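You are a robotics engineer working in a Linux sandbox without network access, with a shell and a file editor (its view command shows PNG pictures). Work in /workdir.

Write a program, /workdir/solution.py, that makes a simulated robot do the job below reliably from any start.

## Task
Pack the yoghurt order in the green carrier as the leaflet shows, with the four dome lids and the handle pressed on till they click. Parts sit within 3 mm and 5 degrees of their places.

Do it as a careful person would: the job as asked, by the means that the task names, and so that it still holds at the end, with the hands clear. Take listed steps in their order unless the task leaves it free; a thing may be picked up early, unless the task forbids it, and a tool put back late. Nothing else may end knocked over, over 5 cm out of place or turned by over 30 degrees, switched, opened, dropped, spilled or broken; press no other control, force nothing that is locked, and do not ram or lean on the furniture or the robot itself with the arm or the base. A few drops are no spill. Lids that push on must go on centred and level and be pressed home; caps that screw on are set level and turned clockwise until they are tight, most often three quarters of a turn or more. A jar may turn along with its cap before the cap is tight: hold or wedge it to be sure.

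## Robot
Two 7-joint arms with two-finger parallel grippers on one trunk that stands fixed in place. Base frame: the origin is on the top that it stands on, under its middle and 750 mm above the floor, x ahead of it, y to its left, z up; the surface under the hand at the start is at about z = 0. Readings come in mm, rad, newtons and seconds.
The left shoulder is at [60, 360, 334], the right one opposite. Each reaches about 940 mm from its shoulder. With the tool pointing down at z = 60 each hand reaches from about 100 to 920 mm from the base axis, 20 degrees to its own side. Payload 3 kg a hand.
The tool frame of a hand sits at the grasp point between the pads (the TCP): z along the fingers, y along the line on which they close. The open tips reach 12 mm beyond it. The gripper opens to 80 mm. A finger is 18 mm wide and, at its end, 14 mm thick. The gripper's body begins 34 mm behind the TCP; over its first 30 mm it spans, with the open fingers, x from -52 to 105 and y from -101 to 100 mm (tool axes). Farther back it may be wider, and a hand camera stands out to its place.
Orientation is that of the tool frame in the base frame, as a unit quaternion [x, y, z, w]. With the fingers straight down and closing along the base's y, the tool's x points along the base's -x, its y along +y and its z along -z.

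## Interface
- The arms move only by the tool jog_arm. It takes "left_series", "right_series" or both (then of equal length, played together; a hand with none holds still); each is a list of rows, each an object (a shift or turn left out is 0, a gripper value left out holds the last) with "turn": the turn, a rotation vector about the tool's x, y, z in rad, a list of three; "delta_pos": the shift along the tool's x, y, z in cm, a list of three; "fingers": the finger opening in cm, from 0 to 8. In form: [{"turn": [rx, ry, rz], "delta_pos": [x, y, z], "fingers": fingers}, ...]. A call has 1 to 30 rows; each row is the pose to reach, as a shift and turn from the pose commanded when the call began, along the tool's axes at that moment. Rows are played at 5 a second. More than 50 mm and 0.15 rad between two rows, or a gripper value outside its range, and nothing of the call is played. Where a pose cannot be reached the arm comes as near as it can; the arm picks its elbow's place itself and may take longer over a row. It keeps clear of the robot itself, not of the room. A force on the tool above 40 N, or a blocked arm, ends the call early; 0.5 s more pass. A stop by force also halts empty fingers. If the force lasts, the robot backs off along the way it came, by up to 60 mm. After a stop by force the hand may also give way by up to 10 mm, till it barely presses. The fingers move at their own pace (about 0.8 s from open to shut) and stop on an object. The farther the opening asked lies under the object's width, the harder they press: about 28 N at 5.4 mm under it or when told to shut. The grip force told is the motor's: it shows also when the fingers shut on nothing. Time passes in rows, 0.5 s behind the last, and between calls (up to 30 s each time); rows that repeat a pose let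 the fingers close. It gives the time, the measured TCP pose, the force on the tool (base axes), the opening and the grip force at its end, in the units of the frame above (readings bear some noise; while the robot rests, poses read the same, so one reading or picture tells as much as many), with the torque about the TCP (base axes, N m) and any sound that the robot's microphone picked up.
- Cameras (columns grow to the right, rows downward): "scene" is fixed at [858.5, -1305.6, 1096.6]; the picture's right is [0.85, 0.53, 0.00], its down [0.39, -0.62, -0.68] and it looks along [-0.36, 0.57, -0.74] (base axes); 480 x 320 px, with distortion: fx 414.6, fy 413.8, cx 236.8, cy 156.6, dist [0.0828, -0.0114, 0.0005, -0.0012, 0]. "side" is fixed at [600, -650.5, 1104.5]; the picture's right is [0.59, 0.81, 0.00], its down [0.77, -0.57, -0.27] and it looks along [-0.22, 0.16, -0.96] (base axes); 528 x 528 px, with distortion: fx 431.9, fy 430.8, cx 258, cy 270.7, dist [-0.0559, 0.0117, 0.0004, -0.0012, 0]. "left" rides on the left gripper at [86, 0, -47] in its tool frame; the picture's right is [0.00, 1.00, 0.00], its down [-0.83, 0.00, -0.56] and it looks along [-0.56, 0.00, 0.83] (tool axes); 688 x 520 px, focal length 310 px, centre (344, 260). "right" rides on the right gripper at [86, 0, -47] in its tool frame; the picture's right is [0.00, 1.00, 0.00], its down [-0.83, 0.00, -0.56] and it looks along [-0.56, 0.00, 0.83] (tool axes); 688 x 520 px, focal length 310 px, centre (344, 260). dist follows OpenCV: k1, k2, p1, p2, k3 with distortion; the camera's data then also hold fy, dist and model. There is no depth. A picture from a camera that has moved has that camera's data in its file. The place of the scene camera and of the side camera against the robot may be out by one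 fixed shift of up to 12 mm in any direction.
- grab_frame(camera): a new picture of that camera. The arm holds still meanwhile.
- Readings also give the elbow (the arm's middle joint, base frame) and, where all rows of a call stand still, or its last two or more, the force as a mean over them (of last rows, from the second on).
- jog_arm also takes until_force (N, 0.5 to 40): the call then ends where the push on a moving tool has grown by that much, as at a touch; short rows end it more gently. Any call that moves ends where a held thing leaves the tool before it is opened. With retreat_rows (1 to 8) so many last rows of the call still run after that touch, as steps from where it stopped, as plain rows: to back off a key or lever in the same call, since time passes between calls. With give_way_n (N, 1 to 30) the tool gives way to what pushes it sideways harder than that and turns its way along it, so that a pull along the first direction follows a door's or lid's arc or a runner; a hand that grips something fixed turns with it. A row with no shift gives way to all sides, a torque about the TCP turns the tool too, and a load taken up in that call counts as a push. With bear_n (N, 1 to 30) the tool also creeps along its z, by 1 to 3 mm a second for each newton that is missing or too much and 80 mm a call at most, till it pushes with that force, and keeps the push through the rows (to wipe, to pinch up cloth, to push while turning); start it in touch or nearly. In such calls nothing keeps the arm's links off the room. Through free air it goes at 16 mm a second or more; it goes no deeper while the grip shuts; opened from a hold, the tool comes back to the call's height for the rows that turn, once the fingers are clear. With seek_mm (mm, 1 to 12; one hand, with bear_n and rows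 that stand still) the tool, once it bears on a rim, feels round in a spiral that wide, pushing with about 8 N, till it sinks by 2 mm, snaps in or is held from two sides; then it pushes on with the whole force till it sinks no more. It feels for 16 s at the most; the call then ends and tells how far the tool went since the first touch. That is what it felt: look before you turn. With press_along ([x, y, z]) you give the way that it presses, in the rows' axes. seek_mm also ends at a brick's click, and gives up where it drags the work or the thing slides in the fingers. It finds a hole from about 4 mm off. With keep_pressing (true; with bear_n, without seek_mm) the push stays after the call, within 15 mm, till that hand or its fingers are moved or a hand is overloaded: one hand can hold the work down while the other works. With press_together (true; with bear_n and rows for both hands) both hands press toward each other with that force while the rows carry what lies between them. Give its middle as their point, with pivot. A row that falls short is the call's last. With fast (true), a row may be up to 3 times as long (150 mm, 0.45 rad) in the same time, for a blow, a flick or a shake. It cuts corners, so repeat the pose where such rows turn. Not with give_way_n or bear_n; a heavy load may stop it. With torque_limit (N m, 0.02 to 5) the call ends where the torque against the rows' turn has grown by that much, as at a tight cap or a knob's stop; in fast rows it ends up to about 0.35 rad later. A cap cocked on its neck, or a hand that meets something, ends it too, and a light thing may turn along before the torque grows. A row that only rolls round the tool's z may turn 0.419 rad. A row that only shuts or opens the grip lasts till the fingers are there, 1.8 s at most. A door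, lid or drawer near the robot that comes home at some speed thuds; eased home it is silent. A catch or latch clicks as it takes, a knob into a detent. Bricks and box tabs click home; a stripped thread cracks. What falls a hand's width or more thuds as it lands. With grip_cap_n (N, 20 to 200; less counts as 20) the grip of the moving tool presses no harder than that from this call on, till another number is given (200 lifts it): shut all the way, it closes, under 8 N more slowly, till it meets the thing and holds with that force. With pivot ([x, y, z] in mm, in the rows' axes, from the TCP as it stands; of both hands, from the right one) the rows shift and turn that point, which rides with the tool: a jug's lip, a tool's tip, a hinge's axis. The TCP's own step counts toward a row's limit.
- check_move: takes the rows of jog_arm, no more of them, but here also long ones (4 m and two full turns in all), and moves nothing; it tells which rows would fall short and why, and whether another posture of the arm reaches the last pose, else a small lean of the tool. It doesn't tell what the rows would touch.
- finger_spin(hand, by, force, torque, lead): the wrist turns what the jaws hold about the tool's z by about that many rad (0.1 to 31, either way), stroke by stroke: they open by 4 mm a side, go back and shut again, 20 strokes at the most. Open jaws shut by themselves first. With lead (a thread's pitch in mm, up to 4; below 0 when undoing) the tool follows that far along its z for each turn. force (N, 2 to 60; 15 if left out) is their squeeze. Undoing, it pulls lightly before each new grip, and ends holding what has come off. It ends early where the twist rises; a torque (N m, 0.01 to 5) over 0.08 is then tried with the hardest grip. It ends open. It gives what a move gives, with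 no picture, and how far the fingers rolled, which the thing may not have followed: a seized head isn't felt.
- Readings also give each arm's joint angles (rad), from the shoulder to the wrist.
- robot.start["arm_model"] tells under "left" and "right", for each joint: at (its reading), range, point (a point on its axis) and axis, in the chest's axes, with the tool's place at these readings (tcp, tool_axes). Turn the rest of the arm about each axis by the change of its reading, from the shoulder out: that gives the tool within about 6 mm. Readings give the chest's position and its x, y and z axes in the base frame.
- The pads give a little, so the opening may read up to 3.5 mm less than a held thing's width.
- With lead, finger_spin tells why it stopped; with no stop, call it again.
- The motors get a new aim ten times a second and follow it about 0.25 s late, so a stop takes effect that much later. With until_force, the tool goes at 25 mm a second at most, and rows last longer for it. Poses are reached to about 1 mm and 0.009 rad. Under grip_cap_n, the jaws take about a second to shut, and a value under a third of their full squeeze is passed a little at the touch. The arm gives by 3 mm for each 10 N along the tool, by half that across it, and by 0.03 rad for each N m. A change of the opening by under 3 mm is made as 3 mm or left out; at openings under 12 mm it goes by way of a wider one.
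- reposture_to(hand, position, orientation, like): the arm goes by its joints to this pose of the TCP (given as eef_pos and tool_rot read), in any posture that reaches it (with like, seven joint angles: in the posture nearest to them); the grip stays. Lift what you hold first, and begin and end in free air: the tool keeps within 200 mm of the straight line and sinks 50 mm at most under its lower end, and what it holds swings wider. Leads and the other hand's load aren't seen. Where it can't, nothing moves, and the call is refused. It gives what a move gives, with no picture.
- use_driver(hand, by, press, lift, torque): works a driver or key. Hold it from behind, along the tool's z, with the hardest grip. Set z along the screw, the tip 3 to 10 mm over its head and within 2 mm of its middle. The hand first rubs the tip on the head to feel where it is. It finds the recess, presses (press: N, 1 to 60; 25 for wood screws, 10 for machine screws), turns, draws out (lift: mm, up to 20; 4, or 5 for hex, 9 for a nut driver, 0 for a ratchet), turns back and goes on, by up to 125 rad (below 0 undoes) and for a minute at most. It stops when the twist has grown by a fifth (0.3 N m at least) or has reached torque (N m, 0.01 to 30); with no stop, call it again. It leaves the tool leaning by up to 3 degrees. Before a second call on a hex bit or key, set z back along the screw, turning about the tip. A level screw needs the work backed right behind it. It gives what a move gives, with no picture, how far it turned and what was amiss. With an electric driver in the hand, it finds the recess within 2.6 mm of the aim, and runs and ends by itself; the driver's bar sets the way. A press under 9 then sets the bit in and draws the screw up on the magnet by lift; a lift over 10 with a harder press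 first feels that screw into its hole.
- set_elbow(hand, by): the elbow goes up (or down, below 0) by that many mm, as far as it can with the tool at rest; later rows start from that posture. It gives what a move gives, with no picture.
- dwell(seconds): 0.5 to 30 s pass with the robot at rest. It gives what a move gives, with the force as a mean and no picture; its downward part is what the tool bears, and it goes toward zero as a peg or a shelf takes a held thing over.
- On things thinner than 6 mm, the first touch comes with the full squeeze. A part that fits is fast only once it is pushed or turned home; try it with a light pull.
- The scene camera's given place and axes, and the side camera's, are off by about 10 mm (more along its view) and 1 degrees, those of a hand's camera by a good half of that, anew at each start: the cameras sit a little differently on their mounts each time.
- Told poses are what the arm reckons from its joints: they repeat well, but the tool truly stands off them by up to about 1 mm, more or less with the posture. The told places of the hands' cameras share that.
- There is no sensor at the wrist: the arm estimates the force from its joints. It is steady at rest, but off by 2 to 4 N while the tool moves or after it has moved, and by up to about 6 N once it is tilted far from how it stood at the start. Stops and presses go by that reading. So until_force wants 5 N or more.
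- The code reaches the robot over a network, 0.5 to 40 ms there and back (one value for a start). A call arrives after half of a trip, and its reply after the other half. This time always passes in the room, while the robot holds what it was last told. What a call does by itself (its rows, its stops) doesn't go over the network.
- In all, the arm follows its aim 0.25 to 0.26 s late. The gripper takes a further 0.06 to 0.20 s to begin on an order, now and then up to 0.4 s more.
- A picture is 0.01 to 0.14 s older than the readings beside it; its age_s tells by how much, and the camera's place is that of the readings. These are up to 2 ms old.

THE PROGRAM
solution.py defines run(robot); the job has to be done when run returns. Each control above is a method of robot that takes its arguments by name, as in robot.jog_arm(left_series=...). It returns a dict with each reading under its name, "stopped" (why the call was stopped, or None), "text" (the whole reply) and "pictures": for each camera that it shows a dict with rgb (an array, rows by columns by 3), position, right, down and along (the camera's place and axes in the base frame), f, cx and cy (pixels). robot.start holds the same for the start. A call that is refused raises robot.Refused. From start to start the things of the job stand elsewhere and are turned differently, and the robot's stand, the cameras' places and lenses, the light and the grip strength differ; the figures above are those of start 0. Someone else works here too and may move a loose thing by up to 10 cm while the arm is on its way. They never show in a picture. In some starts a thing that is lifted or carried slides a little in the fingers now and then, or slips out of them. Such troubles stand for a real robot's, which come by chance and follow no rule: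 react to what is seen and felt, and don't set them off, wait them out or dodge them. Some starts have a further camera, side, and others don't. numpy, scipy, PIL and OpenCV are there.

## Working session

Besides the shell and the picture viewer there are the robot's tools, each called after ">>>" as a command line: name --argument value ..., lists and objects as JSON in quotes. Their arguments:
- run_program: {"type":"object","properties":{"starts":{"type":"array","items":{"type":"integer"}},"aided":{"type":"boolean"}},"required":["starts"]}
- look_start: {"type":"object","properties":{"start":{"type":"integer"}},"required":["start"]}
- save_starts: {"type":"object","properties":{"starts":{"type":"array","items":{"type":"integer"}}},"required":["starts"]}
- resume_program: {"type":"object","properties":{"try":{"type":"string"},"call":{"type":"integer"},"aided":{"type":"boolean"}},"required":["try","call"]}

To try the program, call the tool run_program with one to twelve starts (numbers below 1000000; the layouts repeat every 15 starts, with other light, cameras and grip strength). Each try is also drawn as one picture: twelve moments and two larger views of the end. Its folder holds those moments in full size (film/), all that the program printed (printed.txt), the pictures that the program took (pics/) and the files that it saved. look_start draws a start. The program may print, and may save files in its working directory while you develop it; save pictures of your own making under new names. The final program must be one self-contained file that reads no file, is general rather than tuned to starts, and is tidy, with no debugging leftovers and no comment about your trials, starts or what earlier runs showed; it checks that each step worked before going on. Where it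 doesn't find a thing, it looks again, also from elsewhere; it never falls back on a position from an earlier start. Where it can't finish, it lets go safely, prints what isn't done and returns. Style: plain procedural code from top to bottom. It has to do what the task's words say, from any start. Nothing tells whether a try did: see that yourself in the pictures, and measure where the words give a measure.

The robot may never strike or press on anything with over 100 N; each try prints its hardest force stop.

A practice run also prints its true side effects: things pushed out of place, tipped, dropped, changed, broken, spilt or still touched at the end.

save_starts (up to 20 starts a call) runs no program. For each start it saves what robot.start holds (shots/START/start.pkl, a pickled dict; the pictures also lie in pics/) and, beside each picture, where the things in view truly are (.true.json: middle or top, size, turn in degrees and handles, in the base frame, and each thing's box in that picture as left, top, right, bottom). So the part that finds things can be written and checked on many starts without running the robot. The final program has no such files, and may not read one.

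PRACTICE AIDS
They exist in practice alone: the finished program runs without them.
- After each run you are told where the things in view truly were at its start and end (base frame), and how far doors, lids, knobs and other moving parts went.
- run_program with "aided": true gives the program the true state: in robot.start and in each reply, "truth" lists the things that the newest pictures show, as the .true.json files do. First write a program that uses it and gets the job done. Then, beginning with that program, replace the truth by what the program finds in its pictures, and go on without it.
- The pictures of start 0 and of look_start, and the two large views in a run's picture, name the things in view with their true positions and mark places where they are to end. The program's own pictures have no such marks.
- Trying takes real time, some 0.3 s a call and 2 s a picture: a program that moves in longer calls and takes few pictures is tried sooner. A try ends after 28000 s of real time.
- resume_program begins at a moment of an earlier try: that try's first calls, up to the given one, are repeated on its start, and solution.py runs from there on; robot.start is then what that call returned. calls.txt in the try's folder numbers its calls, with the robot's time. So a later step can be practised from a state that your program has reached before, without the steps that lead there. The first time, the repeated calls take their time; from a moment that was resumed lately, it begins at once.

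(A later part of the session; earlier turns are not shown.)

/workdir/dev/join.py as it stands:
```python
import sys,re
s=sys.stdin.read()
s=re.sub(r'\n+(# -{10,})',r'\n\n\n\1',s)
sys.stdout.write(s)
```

```bash
cd /workdir; wc -l src/*.py; ls runs | tail -5; cat dev/build.sh; cat dev/wrap.py; cat dev/x5.py; cat dev/x6.py
```

```text
   13 src/a_head.py
   64 src/b_geo.py
  188 src/c_arm.py
   87 src/d_move.py
  164 src/e_shape.py
  182 src/f_fit.py
  386 src/g_find.py
  222 src/h_plan.py
  171 src/i_see.py
  298 src/j_do.py
   37 src/k_job.py
 1812 total
017_start63
017_start64
017_start65
017_start66
017_start67
cd /workdir
if [ "$1" = final ]; then cat src/[a-y]_*.py | grep -v '^ *trace(' | python3 dev/join.py > solution.py
else cat src/[a-y]_*.py dev/wrap.py $1 > solution.py; fi
python3 -m py_compile solution.py


# ======== dev wrapper
import pickle as _pk, time as _tm, traceback as _tb
_G = dict(world=None, n=0, f=None, minx=999, t0=_tm.time(), truth=[])
_NAME={'pot':'yoghurt pot','berry':'berry tub','granola':'granola tub','honey':'honey portion','lid':'dome lid','spoon':'birch spoon','carrier':'pot carrier'}
np.set_printoptions(precision=1, suppress=True, linewidth=200)
def _fmt(a):
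    if isinstance(a,(float,np.floating)): return '%.2f'%a
    return str(a).replace("np.float64","")
def trace(*a):
    w=_G['world']
    _G['f'].write('%6.1f c%d '%(w['reading']['t'] if w else 0,_G.get('calls',0))+' '.join(map(_fmt,a))+'\n');_G['f'].flush()
def turned(a,b,part):
    c=np.r_[0,0,HEIGHTS[part['kind']]/2,1]
    return (a@c-b@c)[:3],np.degrees(Rotation.from_matrix(a[:3,:3]@b[:3,:3].T).as_rotvec())
def truth(world,t):
    T=[a for a in _G['truth'] or [] if a['name']==_NAME.get(t['kind'])]
    if not T: return ''
    a=min(T,key=lambda a:norm(centre(t)-a['centre']));d=centre(t)-a['centre']
    return 'err %s tilt %s'%(d,a.get('tilt')) if norm(d)<25 else ''
_note=note
def note(world,reply):
    _G['world']=world;_G['calls']=_G.get('calls',0)+1
    want=world['aim'];ok=_note(world,reply)
    _G['minx']=min(_G['minx'],reply['right_elbow'][0])
    if 'left the tool' in str(reply['stopped']) or 'thud' in str(reply.get('heard')): trace('SLIP',world['held'] and world['held']['kind'],tool_pose(world)[:3,3],finger_gap(world))
    if not ok or reply.get('heard'): trace('   !',reply['stopped'] and reply['stopped'].replace('(right hand): the force on the tool changed by as much as was asked','FORCE').split('; the comm')[0][:90],reply.get('heard'),between(want,tool_pose(world))[0],np.array(reply['right_joint angles']) if not reply['stopped'] else '')
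    return ok
def grab(world):
    r=world['robot'].grab_frame(camera='right');_G['truth']=r.get('truth');_G['calls']=_G.get('calls',0)+1
    p=r['pictures']['right'];n=_G['n'];_G['n']+=1
    _pk.dump(dict(pic=dict(p,rgb=cv2.imencode('.png',p['rgb'])[1]),gap=finger_gap(world),truth=r.get('truth'),state={k:v for k,v in world.items() if k not in ('robot','reading','cloud','tree','random')},q=world['reading']['right_joint angles'],call=_G['calls']),open('v%03d.pkl'%n,'wb'))
    trace('   view',n)
    return p
_find_way=find_way
def find_way(world,goal,straight):
    way=_find_way(world,goal,straight)
    if way is None: trace('   NO WAY',np.array(world['reading']['right_joint angles']),goal)
    return way
_run=run
def run(robot):
    _G['f']=open('log.txt','w')
    try: _run(robot)
    except Exception:
        print(_tb.format_exc()[-900:]);trace(_tb.format_exc())
    print('t %.0f real %.0f views %d elbow %.0f'%(_G['world']['reading']['t'],_tm.time()-_G['t0'],_G['n'],_G['minx']))

_travel=travel
def travel(world,goal):
    part=world['held']
    if 'rnd' not in _G and things_of(world,'carrier'): _G['rnd']=np.random.default_rng(int(abs(things_of(world,'carrier')[0]['pose'][0,3])*1000))
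    if part is not None and part['kind'] in DROP_P and not part.get('dropped') and _G.setdefault('drops',0)<MAXD and _G.get('last')!=part['kind'] and _G['rnd'].uniform()<DROP_P[part['kind']]:
        way=find_way(world,goal,True);rnd=_G['rnd']
        if way:
            a=np.array(world['reading']['right_joint angles']);T=arm_frames(a+np.linspace(0,1,300)[:,None]*(way[0]-a))[3]
            K=[0];sp=rnd.uniform(25,44)
            for k in range(300):
                m,s=between(T[K[-1]],T[k])
                if norm(m)>sp or norm(s)>.125: K.append(k)
            K=K[1:]
            if len(K)>=2:
                j=int(rnd.integers(0,min(len(K)-1,4)));K=K[:j+3]
                rows=[dict(delta_pos=list(between(T[0],T[k])[0]/10),turn=list(between(T[0],T[k])[1])) for k in K]
                rows[j]['fingers']=min(finger_gap(world)+16,80)/10
                world['aim']=world['aim']@np.linalg.inv(T[0])@T[K[-1]]
                note(world,world['robot'].jog_arm(right_series=rows));note(world,world['robot'].dwell(seconds=1.0))
                _G['drops']+=1;_G['last']=part['kind']
                trace('DROP',part['kind'],T[K[j]][:3,3],tool_pose(world)[:3,3]);return False
    return _travel(world,goal)
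DROP_P=dict(pot=.15,berry=.3,granola=.3,lid=.35,honey=.5);MAXD=5
del STEPS[4:]
```

```bash
cd /workdir; cat src/a_head.py src/b_geo.py src/c_arm.py src/d_move.py
```

```text
"""Packs the yoghurt order with the right arm, guided by the camera on its hand.

Lengths are in mm. A pose is a 4 x 4 matrix in the base frame. A part's own frame sits in the
middle of its foot with z up. All that is known of the robot and the table is kept in one
dict, `world`.
"""
from contextlib import suppress

import cv2
import numpy as np
from scipy.spatial import ConvexHull, cKDTree
from scipy.spatial.transform import Rotation

# ---------------------------------------------------------------- poses

X, Y, Z = 0, 1, 2


def shift(x=0.0, y=0.0, z=0.0):
    pose = np.zeros(np.broadcast(x, y, z).shape + (4, 4)) + np.eye(4)
    pose[..., X, 3], pose[..., Y, 3], pose[..., Z, 3] = x, y, z
    return pose


def turn(axis, angle):
    i, j = (axis + 1) % 3, (axis + 2) % 3
    pose = np.zeros(np.shape(angle) + (4, 4)) + np.eye(4)
    pose[..., i, i] = pose[..., j, j] = np.cos(angle)
    pose[..., j, i], pose[..., i, j] = np.sin(angle), -np.sin(angle)
    return pose


def stepped(pose, step, pivot=None):
    """The pose shifted by step[:3] and turned about a pivot by the rotation vector step[3:]."""
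    pivot = pose[:3, 3] if pivot is None else pivot
    move = shift(*(pivot + step[:3]))
    move[:3, :3] = Rotation.from_rotvec(step[3:]).as_matrix()
    return move @ shift(*-pivot) @ pose


def between(start, end):
    """The shift and rotation vector that lead from one pose to another, in the first's axes."""
    move = np.linalg.inv(start) @ end
    return move[:3, 3], Rotation.from_matrix(move[:3, :3]).as_rotvec()


def line_frame(start, end):
    """A frame at one point whose z points to another."""
    x, y, z = end - start
    return shift(*start) @ turn(Z, np.arctan2(y, x)) @ turn(Y, np.arctan2(np.hypot(x, y), z))


def carried(pose, points):
    return points @ np.swapaxes(pose[..., :3, :3], -1, -2) + pose[..., None, :3, 3]


def norm(vectors):
    return np.sqrt((vectors * vectors).sum(-1))


def tilt(pose):
    return np.degrees(np.arccos(np.clip(pose[..., Z, Z], -1, 1)))


def grid(*axes):
    return np.stack(np.meshgrid(*axes, indexing="ij"), -1).reshape(-1, len(axes))


def span(low, high, step):
    return np.linspace(low, high, int(np.ceil((high - low) / step)) + 1)


def pointing_down(yaw, lean):
    """Tool axes. At yaw 0 the camera is on the robot's side; a lean raises the camera's side."""
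    return turn(Z, np.radians(yaw)) @ turn(Y, np.pi + np.radians(lean))


# ---------------------------------------------------------------- the arm and its clearance

SHOULDER, LEFT_SHOULDER = np.array([[60.0, -360.0, 334.0], [60.0, 360.0, 334.0]])
JOINT_LOW = np.array([-2.862, -1.728, -2.862, 0.105, -2.862, -0.576, -3.648])
JOINT_HIGH = np.array([2.862, 1.728, 2.862, 3.037, 2.862, 3.124, 2.077])
LEFT_REST = np.array([0, -0.35, 0, 2.35, 0, np.pi - 2, 0])
WRIST_ROLLS = np.linspace(-3.5, 1.95, 130)
ELBOW_LEAST_X, ELBOW_LEAST_Z = -100.0, 440.0  # a wall stands behind the arm, and the leaflet beside it
SELF_MARGIN = 40  # the robot keeps this far from itself
CAMERA = np.array([[0, -0.827, -0.562, 85.8], [1, 0, 0, 0], [0, -0.562, 0.827, -47.4], [0, 0, 0, 1]])


def arm_frames(joints):
    """Frames of the upper arm, the elbow, the wrist and the tool."""
    q = np.moveaxis(joints, -1, 0)
    upper = shift(*SHOULDER) @ turn(Z, q[0]) @ turn(Y, q[1]) @ turn(Z, q[2])
    elbow = upper @ shift(82.5, 0, 316) @ turn(Y, q[3])
    wrist = elbow @ shift(-82.5, 0, 384) @ turn(Z, q[4]) @ turn(Y, q[5])
    return upper, elbow, wrist, wrist @ shift(-88, 0, 207) @ turn(Z, q[6])


def postures(tool):
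    """Joint angles that reach a tool pose, four for each wrist roll; NaN where there are none."""
    wrist = tool[..., None, :, :] @ turn(Z, -WRIST_ROLLS) @ shift(88, 0, -207)
    axes, reach = wrist[..., :3, :3], wrist[..., :3, 3] - SHOULDER
    seen = np.einsum("...ij,...i->...j", axes, reach)
    upper, fore = np.hypot(82.5, 316), np.hypot(82.5, 384)
    found = []
    with np.errstate(invalid="ignore", divide="ignore"):
        inner = np.arccos((upper ** 2 + fore ** 2 - norm(reach) ** 2) / (2 * upper * fore))
        q4 = np.pi + np.arctan(82.5 / 316) + np.arctan(82.5 / 384) - inner
        across = 82.5 * np.cos(q4) - 316 * np.sin(q4) - 82.5
        along = 82.5 * np.sin(q4) + 316 * np.cos(q4) + 384
        for side in (1, -1):
            swing = np.arccos(along / np.hypot(seen[..., X], seen[..., Z]))
            q6 = (np.arctan2(-seen[..., X], seen[..., Z]) + side * swing + 2) % (2 * np.pi) - 2
            ahead = np.cos(q6) * seen[..., X] + np.sin(q6) * seen[..., Z]
            q5 = -np.arctan2(seen[..., Y] / across, ahead / across)
            m = axes @ (turn(Y, -q6) @ turn(Z, -q5) @ turn(Y, -q4))[..., :3, :3]
            for s in (1, -1):
                q1 = np.arctan2(s * m[..., Y, Z], s * m[..., X, Z])
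                q3 = np.arctan2(s * m[..., Z, Y], -s * m[..., Z, X])
                q2 = s * np.arccos(m[..., Z, Z])
                found.append(np.stack([q1, q2, q3, q4, q5, q6, WRIST_ROLLS + 0 * q4], -1))
    return np.concatenate(found, -2)


def joint_room(joints):
    return np.nan_to_num(np.minimum(joints - JOINT_LOW, JOINT_HIGH - joints), nan=-1.0)


def arm_room(world, joints):
    """How far the arm's links stay from the wall, the table, the things and the robot itself."""
    upper, elbow, wrist, tool = arm_frames(joints)
    upper_end = (upper @ shift(z=316))[..., :3, 3]
    wall = np.minimum(upper_end[..., X], elbow[..., X, 3]) - ELBOW_LEAST_X
    moving = np.concatenate([
        carried(elbow, np.array([[-82.5, 0, 200], [-82.5, 0, 290]])),
        carried(wrist, np.array([[0, 0, 0], [-88, 0, -25], [-88, 0, 60.0]])),
        carried(tool, np.array([[0, 65, -68], [0, -65, -68], [85, 0, -72], [0, 0, -15.0]]))], -2)
    radii = np.array([62, 70, 62, 52, 55, 42, 42, 32, 35])
    posts = np.array([[60, -360, z] for z in (40, 110, 180, 260, 334)]
                     + [[0, 0, z] for z in range(40, 800, 60)], float)
    housing = carried(shift(*SHOULDER) @ turn(Z, joints[..., 0]), np.array([[0, 88, 0], [0, -88, 0.0]]))
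    links = np.concatenate([carried(upper, np.array([[0, 0, 90], [0, 0, 180.0]])), housing], -2)
    to_links = norm(moving[..., None, :] - links[..., None, :, :]) - 50
    to_links[..., :2, :2] = np.inf
    own = np.minimum(norm(moving[..., None, :] - posts).min(-1) - 76, to_links.min(-1))
    own -= SELF_MARGIN - 6 * min(world["doubt"], 3)
    things = world["tree"].query(moving[..., :5, :])[0] - radii[:5]
    table = moving[..., :5, Z] - radii[:5] - world["floor"]
    return np.minimum.reduce([wall + 10, upper_end[..., Z] - ELBOW_LEAST_Z + 10,
                              (own - radii).min(-1), things.min(-1), table.min(-1)])


def hand_boxes(gap):
    """The hand as boxes in the tool frame, each from its low to its high corner; fingers first."""
    g = gap / 2
    finger = np.array([[[-9, g, -7], [9, g + 14, 12]], [[-10, g + 2, -16], [10, g + 19, -7]],
                       [[-11, g + 6, -36], [11, g + 27, -16]]])
    body = np.array([[[-22, -96, -50], [22, 96, -34]], [[-29, -103, -105], [29, 103, -44]],
                     [[-53, -19, -105], [-28, 19, -44]], [[28, -24, -105], [106, 24, -46]]])
    return np.concatenate([finger, finger * [1, -1, 1], body])


def box_corners(boxes):
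    picks = grid([0, 1], [0, 1], [0, 1])
    return boxes[:, picks, [X, Y, Z]]


def hand_room(tools, boxes, cloud, floor):
    """For each tool pose, how far the boxes stay from the points of a cloud and from the floor."""
    middles, halves = boxes.mean(1), np.abs(boxes[:, 1] - boxes[:, 0]) / 2
    corners = box_corners(boxes).reshape(-1, 3)
    low, high = corners.min(0) - 30, corners.max(0) + 30
    room = []
    for tool in tools.reshape(-1, 4, 4):
        points = (cloud - tool[:3, 3]) @ tool[:3, :3]
        points = points[((points > low) & (points < high)).all(1)]
        beyond = np.abs(points[:, None] - middles) - halves
        gaps = norm(np.maximum(beyond, 0)) + np.minimum(beyond.max(-1), 0)
        room.append(min(gaps.min(initial=30), carried(tool, corners)[:, Z].min() - floor))
    return np.reshape(room, tools.shape[:-2])


def best_posture(world, tools, near):
    """A posture at the first tool pose from which the others can be reached, and its cost."""
    joints = postures(tools)
    room = joint_room(joints)
    margin = np.minimum(room[0].min(-1), room[:, :, 3:].min((0, 2)))
    usable = np.flatnonzero(margin > 0.05)
    if len(usable) == 0:
        return None, np.inf
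    joints, margin = joints[:, usable], margin[usable]
    clear = arm_room(world, joints).min(0)
    cost = (40 * np.maximum(0.25 - margin, 0) ** 2 / 0.25 + np.maximum(50 - clear, 0) / 20
            + 6 * (np.abs(joints[0, :, 4]) > 1.7) + sum(8 * (norm(joints[0] - other) < 0.5) for other in world["refused"])
            + np.abs(joints[0]) @ [0.1, 0, 0.35, 0, 0.9, 0, 0] + np.abs(joints[0] - near).sum(-1) / 10)
    cost[clear < 10] = np.inf
    return joints[0, np.argmin(cost)], cost.min()


def way_is_clear(world, start, end):
    """Whether the arm can go straight from one posture to another, the tool staying fairly level."""
    share = np.linspace(0, 1, int(np.abs(end - start).max() / 0.06) + 3)[:, None]
    joints = start + share * (end - start)
    tools = arm_frames(joints)[3]
    path = tools[:, :3, 3]
    leans = 180 - tilt(tools)
    if (norm(path - path[0] - share * (path[-1] - path[0])).max() > 130
            or path[:, Z].min() < min(path[0, Z], path[-1, Z]) - 35
            or leans.max() > max(leans[0], leans[-1], 40) + 10):
        return False
    arm = arm_room(world, joints)
    if arm.min() < min(arm[0], arm[-1], 20) - 5:
        return False
    hand = hand_room(tools, moving_boxes(world), world["cloud"], world["floor"])
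    ease = np.minimum(norm(path - path[0]) / 8 + hand[0], norm(path - path[-1]) / 8 + hand[-1]) - 3
    return (hand >= np.minimum(ease, 15)).all()


def find_way(world, goal, straight):
    """Postures to pass through to the goal posture, or None; the straight way only if that is allowed.

    Ways are grown from both ends till two of them meet.
    """
    start = np.array(world["reading"]["right_joint angles"])
    if straight and way_is_clear(world, start, goal):
        return [goal]
    trees = [[start]], [[goal]]
    for attempt in range(500):
        ends = [tree[world["random"].integers(len(tree))][-1] for tree in trees]
        via = random_posture(world, *ends, min(0.4 + attempt / 60, 1.5))
        if via is None:
            continue
        links = [next((way + [via] for way in sorted(tree, key=lambda way: norm(way[-1] - via) + len(way) / 3)[:3]
                       if way_is_clear(world, way[-1], via)), None) for tree in trees]
        if all(links):
            return shortened(world, links[0] + links[1][-2::-1], straight)
        for tree, link in zip(trees, links):
            tree += [link] if link else []
    return None


def shortened(world, way, straight):
    """The way after its start, without the postures that can be left out."""
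    for i in range(len(way) - 2, 0, -1):
        if (straight or len(way) > 3) and way_is_clear(world, way[i - 1], way[i + 1]):
            del way[i]
    return way[1:]


def random_posture(world, start, goal, spread):
    """A posture in free air somewhere above the way between two others, or None."""
    random = world["random"]
    middle = start + random.uniform(0, 1) * (goal - start)
    tool = arm_frames(middle)[3]
    tool[Z, 3] = np.clip(tool[Z, 3], arm_frames(np.array([start, goal]))[3][:, Z, 3].min(), 350)
    lift = [30, 0, 60, 0, 0, 0] + random.normal(0, [40, 40, 35, 0.12, 0.12, 0.25])
    tool = stepped(tool, spread * lift)
    joints = postures(tool)
    joints = joints[joint_room(joints).min(-1) > 0.06]
    joints = joints[arm_room(world, joints) > 20]
    if len(joints) == 0 or hand_room(tool, moving_boxes(world), world["cloud"], world["floor"]) < 20:
        return None
    return joints[np.argmin(norm(joints - middle))]


# ---------------------------------------------------------------- moving


def note(world, reply):
    """Keeps a reply's readings, and tells whether its move ran to the end."""
    world["reading"] = reply
    world["clicks"] += "snap" in str(reply.get("heard", ""))
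    shift_off, turn_off = between(world["aim"], tool_pose(world))
    arrived = not reply["stopped"] and norm(shift_off) < 2.5 and norm(turn_off) < 0.025
    sprung = not reply["stopped"] and norm(np.array(reply["right_contact_force"])) > 7
    if not arrived and not sprung:
        world["aim"] = tool_pose(world)
    return arrived


def tool_pose(world, hand="right"):
    pose = shift(*world["reading"][hand + "_eef_pos"])
    pose[:3, :3] = Rotation.from_quat(world["reading"][hand + "_tool_rot"]).as_matrix()
    return pose


def finger_gap(world):
    return world["reading"]["right_finger_gap"]


def straight_rows(start, end, step):
    move, spin = between(start, end)
    count = int(min(max(norm(move) / step, norm(spin) / 0.12), 29)) + 1
    return [{"delta_pos": list(move * i / count / 10), "turn": list(spin * i / count)}
            for i in range(1, count + 1)]


def glide(world, target, step=25, **options):
    """Moves the tool along a straight line, and tells whether it got there."""
    rows = straight_rows(world["aim"], target, step)
    world["aim"] = target
    return note(world, world["robot"].jog_arm(right_series=rows, **options))


def set_fingers(world, gap, hand="right"):
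    note(world, world["robot"].jog_arm(**{hand + "_series": [{"fingers": gap / 10}] * 2}, grip_cap_n=20))


def reposture(world, hand, tool, joints):
    return world["robot"].reposture_to(hand=hand, position=list(tool[:3, 3]), like=list(joints),
                                       orientation=list(Rotation.from_matrix(tool[:3, :3]).as_quat()))


def swing(world, joints):
    """Moves the arm by its joints, and tells whether it got there. The robot may refuse the way."""
    tool = arm_frames(joints)[3]
    reply = reposture(world, "right", tool, joints)
    world["aim"] = tool
    return note(world, reply)


def travel(world, goal):
    """Takes the arm through free air to a posture, and tells whether it got there."""
    for straight in (True, False, False):
        way = find_way(world, goal, straight)
        try:
            return way is not None and all(swing(world, joints) for joints in way)
        except world["robot"].Refused:
            trace("   REFUSED", np.array(world["reading"]["right_joint angles"]), way)
            continue
    world["refused"].append(goal)
    return False


def glide_left(world, target, step=40, **options):
    """Moves the left tool along a straight line, and tells whether it got there."""
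    note(world, world["robot"].jog_arm(left_series=straight_rows(tool_pose(world, "left"), target, step), **options))
    shift_off, turn_off = between(tool_pose(world, "left"), target)
    trace("left", shift_off, turn_off * 57, np.array(world["reading"]["left_joint angles"]))
    return norm(shift_off) < 4 and norm(turn_off) < 0.05


def park_left_arm(world):
    """Takes the left hand up and away to its own side, and tells whether it is out of the way."""
    rest = shift(*(LEFT_SHOULDER - SHOULDER)) @ arm_frames(LEFT_REST)[3]
    glide_left(world, shift(z=350 - tool_pose(world, "left")[Z, 3]) @ tool_pose(world, "left"))
    glide_left(world, rest)
    with suppress(world["robot"].Refused):
        note(world, reposture(world, "left", rest, LEFT_REST))
    return tool_pose(world, "left")[Y, 3] > 250
```

```bash
cd /workdir; cat src/e_shape.py src/f_fit.py
```

```text
# ---------------------------------------------------------------- shapes of the things

MAT_TOP = 8.0

# Round parts: the outline as (radius, height) from foot to top, and the circles that show as edges.
PROFILES = {
    "pot": [(21, 0), (27, 57), (29, 57), (29, 60)],
    "berry": [(23.5, 0), (23.5, 7), (28.5, 7), (28.5, 9), (25, 9), (25, 21.6)],
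    "lid": [(31.4, 0), (31.4, 6.5), (28.5, 8.4), (26.5, 23.2)],
    "honey": [(17, 0), (17, 35), (16.4, 35), (16.4, 45)],
}
RINGS = {
    "pot": [(20.7, 0.6), (24.7, 34), (26.6, 53), (29, 57), (28.9, 59.3), (26.1, 60)],
    "berry": [(28.5, 7), (28.5, 9.2), (25.3, 9.3), (24.9, 21.6)],
    "lid": [(31.2, 0.3), (31.4, 6.4), (28.5, 8.4), (26.5, 23.3)],
    "honey": [(17, 0.9), (16.8, 35.8), (16.6, 43.8), (14.1, 45)],
}
PROFILES["granola"], RINGS["granola"] = PROFILES["berry"], RINGS["berry"]

# Flat parts stand in their x-z plane: their thickness, and the right half of their outline from the foot up.
PLATES = {
    "spoon": (2.0, [(4, 0), (4.8, 2), (4.25, 60), (5.2, 64.5), (9, 70.5), (11, 76), (12, 83), (11.3, 89.5),
                    (8.5, 95), (3.5, 99.5)]),
    "handle": (4.0, [(30, 0), (30, 26), (50, 26), (50, 130), (40, 140)]),
}
HANDLE_HOLE = [(36, 122), (36, 100)]

# Blocks: length, width, height, and their openings as (x, y, radius) or (x, y, half length, half width).
POT_POCKETS = [(45 * i, 45 * j) for i in (1, -1) for j in (1, -1)]
HONEY_POCKETS = [(101, 0), (-101, 0)]
SPOON_SLOTS = [(101 * i, 55 * j) for i in (1, -1) for j in (1, -1)]
RACK_SLOTS = {"spoon": [(x, -30) for x in (-75, -25, 25, 75)], "handle": [(0, 30)]}
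BLOCKS = {
    "carrier": (250, 170, 34, [(*p, 25.1) for p in POT_POCKETS] + [(*p, 17.7) for p in HONEY_POCKETS]
                + [(*p, 5.3, 1.7) for p in SPOON_SLOTS] + [(0, 0, 30.4, 2.25)]),
    "rack": (200, 96, 30, []),
}
CHAMFER = 1.6

# The leaflet is on a wedge that faces along its x. Its frame is in the middle of the lower edge.
LEAFLET_SLOPE, LEAFLET_WIDTH, LEAFLET_HEIGHT = np.radians(60), 420, 280
LEAFLET_LINES = (-210, -200, -67, 67, 200, 210)  # its sides, and the lines between its pictures


def centre(thing):
    return (thing["pose"] @ [0, 0, HEIGHTS[thing["kind"]] / 2, 1])[:3]


def circle(x, y, z, radius, count):
    """Points on a level circle, and its direction at each."""
    a = np.arange(count) * 2 * np.pi / count
    return (np.c_[x + radius * np.cos(a), y + radius * np.sin(a), z + 0 * a], np.c_[-np.sin(a), np.cos(a), 0 * a])


def line(start, end, step):
    count = max(round(norm(end - start) / step), 1)
    share = (np.arange(count)[:, None] + 0.5) / count
    return start + share * (end - start), (end - start) / norm(end - start) + 0 * share


def joined(pieces):
    return tuple(np.concatenate(column) for column in zip(*pieces))


def polygon(corners, step):
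    return joined([line(a, b, step) for a, b in zip(corners, np.roll(corners, -1, 0))])


def rectangle(x, y, z, a, b, step):
    return polygon(np.array([[x + a, y + b, z], [x - a, y + b, z], [x - a, y - b, z], [x + a, y - b, z]], float), step)


def mirrored(half):
    """The corners of a flat part's outline, from its right half."""
    return np.insert(np.vstack([half, np.multiply(half[::-1], [-1, 1])]).astype(float), Y, 0, 1)


def edges(kind, eye):
    """Points on the edges that show from an eye, and the edges' directions; all in the thing's frame."""
    if kind == "leaflet":
        top = LEAFLET_HEIGHT * np.array([-1 / np.tan(LEAFLET_SLOPE), 0, 1])
        return joined([line(0.1 * top + [0, y, 0], 0.7 * top + [0, y, 0], 8) for y in LEAFLET_LINES])
    if kind in BLOCKS:
        length, width, top, openings = BLOCKS[kind]
        return joined([rectangle(0, 0, top, length / 2, width / 2, 8)] + [
            circle(x, y, top - CHAMFER, size[0], 24) if len(size) == 1 else rectangle(x, y, top - CHAMFER, *size, 5)
            for x, y, *size in openings])
    points, ways = plate_edges(kind, eye) if kind in PLATES else round_edges(kind, eye)
    shown = faces_eye(kind, points, eye) | (kind == "lid")
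    return points[shown], ways[shown]


def plate_edges(kind, eye):
    """The outlines of both faces; seen edge-on, also the ends of the strip that shows."""
    thickness, half = PLATES[kind]
    loop, face = mirrored(half), np.array([0, thickness / 2, 0])
    if kind == "spoon":
        points, ways = joined([line(a, b, 4 if abs(a - b)[Z] > 20 else 1.5) for a, b in zip(loop, np.roll(loop, -1, 0))])
    else:
        points, ways = joined([polygon(loop, 6), polygon(mirrored(HANDLE_HOLE), 6)])
    pieces = [(points + face, ways), (points - face, ways)]
    if abs(eye[Y]) < 0.2 * norm(eye):
        facing = np.cross(np.roll(loop, -1, 0) - loop, eye - loop)[:, Y] > 0
        pieces += [line(end - 0.7 * face, end + 0.7 * face, 0.4) for end in loop[facing != np.roll(facing, 1)]]
    return joined(pieces)


def round_edges(kind, eye):
    """The circles, and the sides as they show against the background."""
    pieces = [circle(0, 0, z, r, 36) for r, z in RINGS[kind]]
    profile = PROFILES[kind]
    for (r0, z0), (r1, z1) in zip(profile, profile[1:]):
        reach = r0 + (r1 - r0) / max(z1 - z0, 1e-6) * (eye[Z] - z0)
        if z1 - z0 > 5 and abs(reach) < norm(eye[:2]):
            for a in np.arctan2(eye[Y], eye[X]) + np.arccos(reach / norm(eye[:2])) * np.array([1, -1]):
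                out = np.array([np.cos(a), np.sin(a), 0])
                pieces.append(line(r0 * out + [0, 0, z0], r1 * out + [0, 0, z1], 3.5))
    return joined(pieces)


def faces_eye(kind, points, eye):
    """Which points of a part its own body does not hide. A face that is seen at a graze counts as hidden."""
    steps = np.array([0.7, 1.5, 3, 6, 10, 15, 21, 28, 36, 46, 58, 80])[:, None]
    probes = points + steps[..., None] * (eye - points) / norm(eye - points)[:, None]
    thickness, half = PLATES.get(kind) or (0, PROFILES[kind])
    radii, levels = np.transpose(half)
    solid = np.interp(probes[..., Z], levels, radii, left=0, right=0)
    if thickness:
        return ((np.abs(probes[..., X]) > solid - 0.2) | (np.abs(probes[..., Y]) > thickness / 2 + steps / 16)).all(0)
    return (norm(probes[..., :2]) > solid - 0.5).all(0)


def surface(kind):
    """Points all over a thing's surface, in its frame."""
    if kind == "leaflet":
        points = grid(span(0, 1, 0.1), span(-0.5, 0.5, 0.025), span(0, 1, 0.04))
        back, side, level = points[(points[:, X] == 0) | (np.abs(points[:, Y]) == 0.5)].T
        depth = LEAFLET_HEIGHT / np.tan(LEAFLET_SLOPE)
        return np.c_[-depth * (level + back * (1 - level)), LEAFLET_WIDTH * side, LEAFLET_HEIGHT * level]
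    if kind in BLOCKS:
        length, width, top, _ = BLOCKS[kind]
        return np.vstack([grid(span(-length / 2, length / 2, 11), span(-width / 2, width / 2, 11), [top])]
                         + [rectangle(0, 0, z, length / 2, width / 2, 8)[0] for z in span(0, top, 12)])
    if kind in PLATES:
        thickness, half = PLATES[kind]
        return np.vstack([polygon(mirrored(half) * [share, 1, 1] + [0, y, 0], 6)[0] for y in (thickness / 2, -thickness / 2)
                          for share in span(0, 1, 12 / np.max(half, 0)[0])[1:]])
    radii, levels = np.transpose(PROFILES[kind])
    bands = [(np.interp(z, levels, radii), z) for z in span(0, levels[-1], 11)[1:-1]]
    tops = [(r, levels[-1]) for r in span(0, radii[-1], 11)[:-1]]
    return np.vstack([circle(0, 0, z, r, int(r) + 2)[0] for r, z in PROFILES[kind] + bands + tops])


def hull_planes(points):
    return np.unique(ConvexHull(points).equations.round(3), axis=0)


KINDS = [*PROFILES, *PLATES, *BLOCKS, "leaflet"]
SURFACES = {kind: surface(kind) for kind in KINDS}
HEIGHTS = {kind: SURFACES[kind][:, Z].max() for kind in KINDS}
HULLS = {kind: hull_planes(np.vstack([circle(0, 0, z, r + 0.5, 12)[0] for r, z in PROFILES[kind]])
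                           if kind in PROFILES else SURFACES[kind]) for kind in KINDS}


# ---------------------------------------------------------------- pictures, and fitting shapes to them


def make_view(picture, gap):
    """A picture of the hand camera with its edge map and the tool's pose."""
    told = shift(*picture["position"])
    told[:3, :3] = Rotation.from_matrix(np.c_[picture["right"], picture["down"], picture["along"]]).as_matrix()
    colour = cv2.GaussianBlur(picture["rgb"].astype(np.float32), (0, 0), 0.7)
    across, down = cv2.Sobel(np.sqrt(colour + 8), -1, 1, 0), cv2.Sobel(np.sqrt(colour + 8), -1, 0, 1)
    tensor = np.dstack([(across * across).sum(2), (across * down).sum(2), (down * down).sum(2)])
    tensor /= np.percentile(tensor[..., 0] + tensor[..., 2], 35) + 0.1
    lens = picture["f"], np.array([picture["cx"], picture["cy"]]) - 0.5
    view = dict(rgb=picture["rgb"], colour=colour, tensor=tensor, lens=lens, tool=told @ np.linalg.inv(CAMERA), held=[])
    free = np.zeros(colour.shape[:2], np.uint8)
    free[4:-4, 4:-4] = 1
    for corners in box_corners(hand_boxes(gap)[:6]):
        outline = cv2.convexHull(pixels(view, carried(np.linalg.inv(CAMERA), corners)).astype(np.int32))
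        cv2.fillConvexPoly(free, outline, 0)
    view["free"] = cv2.erode(free, np.ones((13, 13), np.uint8), borderValue=1)
    return view


def grab(world):
    return world["robot"].grab_frame(camera="right")["pictures"]["right"]


def look(world):
    view = make_view(grab(world), finger_gap(world))
    if world["held"]:
        view["held"] = [dict(world["held"], pose=view["tool"] @ world["in_hand"])]
    return view


def camera_pose(world, view):
    return view["tool"] @ world["mount"]


def pixels(view, seen):
    focal, middle = view["lens"]
    return focal * seen[..., :2] / np.maximum(seen[..., 2:], 1) + middle


def project(world, view, points):
    return pixels(view, carried(np.linalg.inv(camera_pose(world, view)), points))


def sample(image, places, how=cv2.INTER_LINEAR):
    """An image's values at a table of pixel places; zero outside."""
    return cv2.remap(image, np.clip(places, -9, 9999).astype(np.float32), None, how)


def in_sight(world, view, points, others):
    """Which points lie in the picture and behind neither the fingers nor other things."""
    shown = sample(view["free"], project(world, view, points)[None], cv2.INTER_NEAREST)[0] > 0
    eye = camera_pose(world, view)[:3, 3]
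    for other in others + view["held"]:
        planes = HULLS[other["kind"]] @ np.linalg.inv(other["pose"])
        start, rate = points @ planes[:, :3].T + planes[:, 3], (eye - points) @ planes[:, :3].T
        cut = -start / np.where(np.abs(rate) < 1e-9, 1e-9, rate)
        enters, leaves = np.where(rate < 0, cut, 0).max(1), np.where(rate >= 0, cut, 1).min(1)
        shown &= np.maximum(enters, 0) >= leaves
    return shown


def measure(world, view, thing, others, reach):
    """For each edge point in sight: the picture's edges across it, and how motions shift it.

    The first is a table of edge strength (0 to 1) in quarter pixels, up to reach pixels to both
    sides. The second is in pixels for each step of the thing (6) and of the camera (6).
    """
    camera = camera_pose(world, view)
    points, ways = edges(thing["kind"], (np.linalg.inv(thing["pose"]) @ camera)[:3, 3])
    points, ways = carried(thing["pose"], points), ways @ thing["pose"][:3, :3].T
    shown = in_sight(world, view, points, others)
    if shown.sum() < 8:
        return np.zeros((0, 8 * reach + 1)), np.zeros((0, 12))
    points, ways = points[shown], ways[shown]
    seen = carried(np.linalg.inv(camera), points)
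    places = pixels(view, seen)
    normals = (project(world, view, points + ways / 10) - places) @ [[0, 1], [-1, 0]]
    normals /= norm(normals)[:, None] + 1e-9
    offsets = np.arange(-4 * reach - 1, 4 * reach + 2) / 4
    tensor = sample(view["tensor"], places[:, None] + offsets[:, None] * normals[:, None], cv2.INTER_LANCZOS4)
    u, v = normals[:, :1], normals[:, 1:]
    energy = u * u * tensor[..., 0] + 2 * u * v * tensor[..., 1] + v * v * tensor[..., 2]
    total = np.maximum(tensor[..., 0] + tensor[..., 2], 0)
    strength = np.maximum(4 * energy - 3 * total, 0) / (total + 6) * (0.7 + 0.3 * total / (total + 150))
    peaks = (energy[:, 1:-1] > energy[:, :-2]) & (energy[:, 1:-1] >= energy[:, 2:])
    pull = np.c_[normals, -(normals * seen[:, :2]).sum(1) / seen[:, Z]] * view["lens"][0] / seen[:, 2:]
    outside = pull @ camera[:3, :3].T
    slopes = np.c_[outside, np.cross(points - centre(thing), outside), -pull, -np.cross(seen, pull)]
    return np.minimum(strength[:, 1:-1], 1) * peaks, slopes


def smeared(table, width):
    """Each entry raised to the best of its neighbours along the row, the farther ones counting less."""
    best = table.copy()
    for step in range(1, min(int(10 * width), table.shape[1])):
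        fade = np.exp(-0.5 * (step / 4 / width) ** 2)
        np.maximum(best[:, step:], fade * table[:, :-step], out=best[:, step:])
        np.maximum(best[:, :-step], fade * table[:, step:], out=best[:, :-step])
    return best


def neighbours(world, thing):
    """The things that may hide part of this one. One of its kind in the same place is the thing itself."""
    return [other for other in world["things"] if other is not world["held"] and other["kind"] != "leaflet"
            and 20 * (other["kind"] == thing["kind"]) <= norm(centre(other) - centre(thing)) < 260]


def scored(world, thing, views, others):
    """The thing with its number of edge points in sight, and the share of them that the views bear out."""
    table = joined([measure(world, view, thing, others, 3) for view in views])[0]
    return dict(thing, score=smeared(table, 0.8)[:, 12].sum() / (len(table) + 4), points=len(table))


def fit(world, thing, views, spread, frame=None, others=None, mount_spread=(0,) * 6):
    """The thing moved to where its edges best meet those in the views, with a score from 0 to 1.

    spread tells how far its pose may be off along and about a frame's axes, its own if none is given
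    (mm, degrees), and mount_spread the same for the camera on the hand, which is corrected as well.
    """
    others = neighbours(world, thing) if others is None else others
    frame = thing["pose"] @ shift(z=HEIGHTS[thing["kind"]] / 2) if frame is None else frame
    thing = dict(thing, score=0.0, points=0)
    basis = np.diag(np.r_[spread, mount_spread] * np.tile(np.repeat([1, np.pi / 180], 3), 2))
    basis[3:6] = frame[:3, :3] @ basis[3:6]
    basis[:3] = frame[:3, :3] @ basis[:3] + np.cross(basis[3:6], centre(thing) - frame[:3, 3], axis=0)
    basis = basis[:, basis.any(0)]
    taken = np.zeros(basis.shape[1])
    for scale, width in ((1, 0), (0.4, 0), (0.15, 0), (0, 1.2), (0, 0.8), (0, 0.6)):
        reach = 3
        if scale:
            slopes = joined([measure(world, view, thing, others, 1) for view in views])[1] @ basis
            reach += int(min(2.5 * scale * norm(slopes).mean(), 45)) if len(slopes) else 0
        table, slopes = joined([measure(world, view, thing, others, reach) for view in views])
        if len(table) == 0:
            return thing
        if scale:
            step = coarse_step(world["random"], table, slopes @ basis, taken, scale)
        else:
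            step = fine_step(table, slopes @ basis, taken, width)
        taken += step
        thing["pose"] = stepped(thing["pose"], basis[:6] @ step, centre(thing))
        world["mount"] = world["mount"] @ stepped(np.eye(4), basis[6:] @ step)
    return scored(world, thing, views, others)


def best_fit(world, thing, poses, views, spread, frame=None, others=None):
    """The best of the fits that begin at several poses."""
    fits = [fit(world, dict(thing, pose=pose), views, spread, frame, others) for pose in poses]
    return max(fits, key=lambda seen: seen["score"])


def coarse_step(random, table, slopes, taken, scale):
    """Tries many steps at random, closing in on the one that brings most edge points onto edges."""
    rows = random.permutation(len(table))[:260]
    table, slopes = table[rows], slopes[rows]
    middle = table.shape[1] // 2
    mean, cover = np.zeros(len(taken)), scale ** 2 * np.eye(len(taken))
    for _ in range(5):
        width = np.sqrt(((slopes @ cover) * slopes).sum(1).mean()) / 5 + 0.6
        wide = np.pad(smeared(table, min(width, 3)), ((0, 0), (1, 1)))
        steps = random.multivariate_normal(mean, 1.3 * cover + 1e-6 * np.eye(len(taken)), 700)
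        columns = np.clip(4 * steps @ slopes.T + middle + 1.5, 0, wide.shape[1] - 1).astype(int)
        gain = wide[np.arange(len(wide)), columns].mean(1) - 0.006 * norm(taken + steps) ** 2
        best = steps[np.argsort(-gain)[:25]]
        mean, cover = best[:8].mean(0), np.atleast_2d(np.cov(best.T))
    return mean


def fine_step(table, slopes, taken, width):
    """A least-squares step that takes each edge point to its nearest good edge."""
    offsets = (np.arange(table.shape[1]) - table.shape[1] // 2) / 4
    step = np.zeros(len(taken))
    for _ in range(3):
        fits = table * np.exp(-0.5 * ((offsets - (slopes @ step)[:, None]) / width) ** 2)
        weighted = slopes.T * fits.max(1)
        step = np.linalg.solve(weighted @ slopes + np.eye(len(taken)), weighted @ offsets[fits.argmax(1)] - taken)
    return step
```

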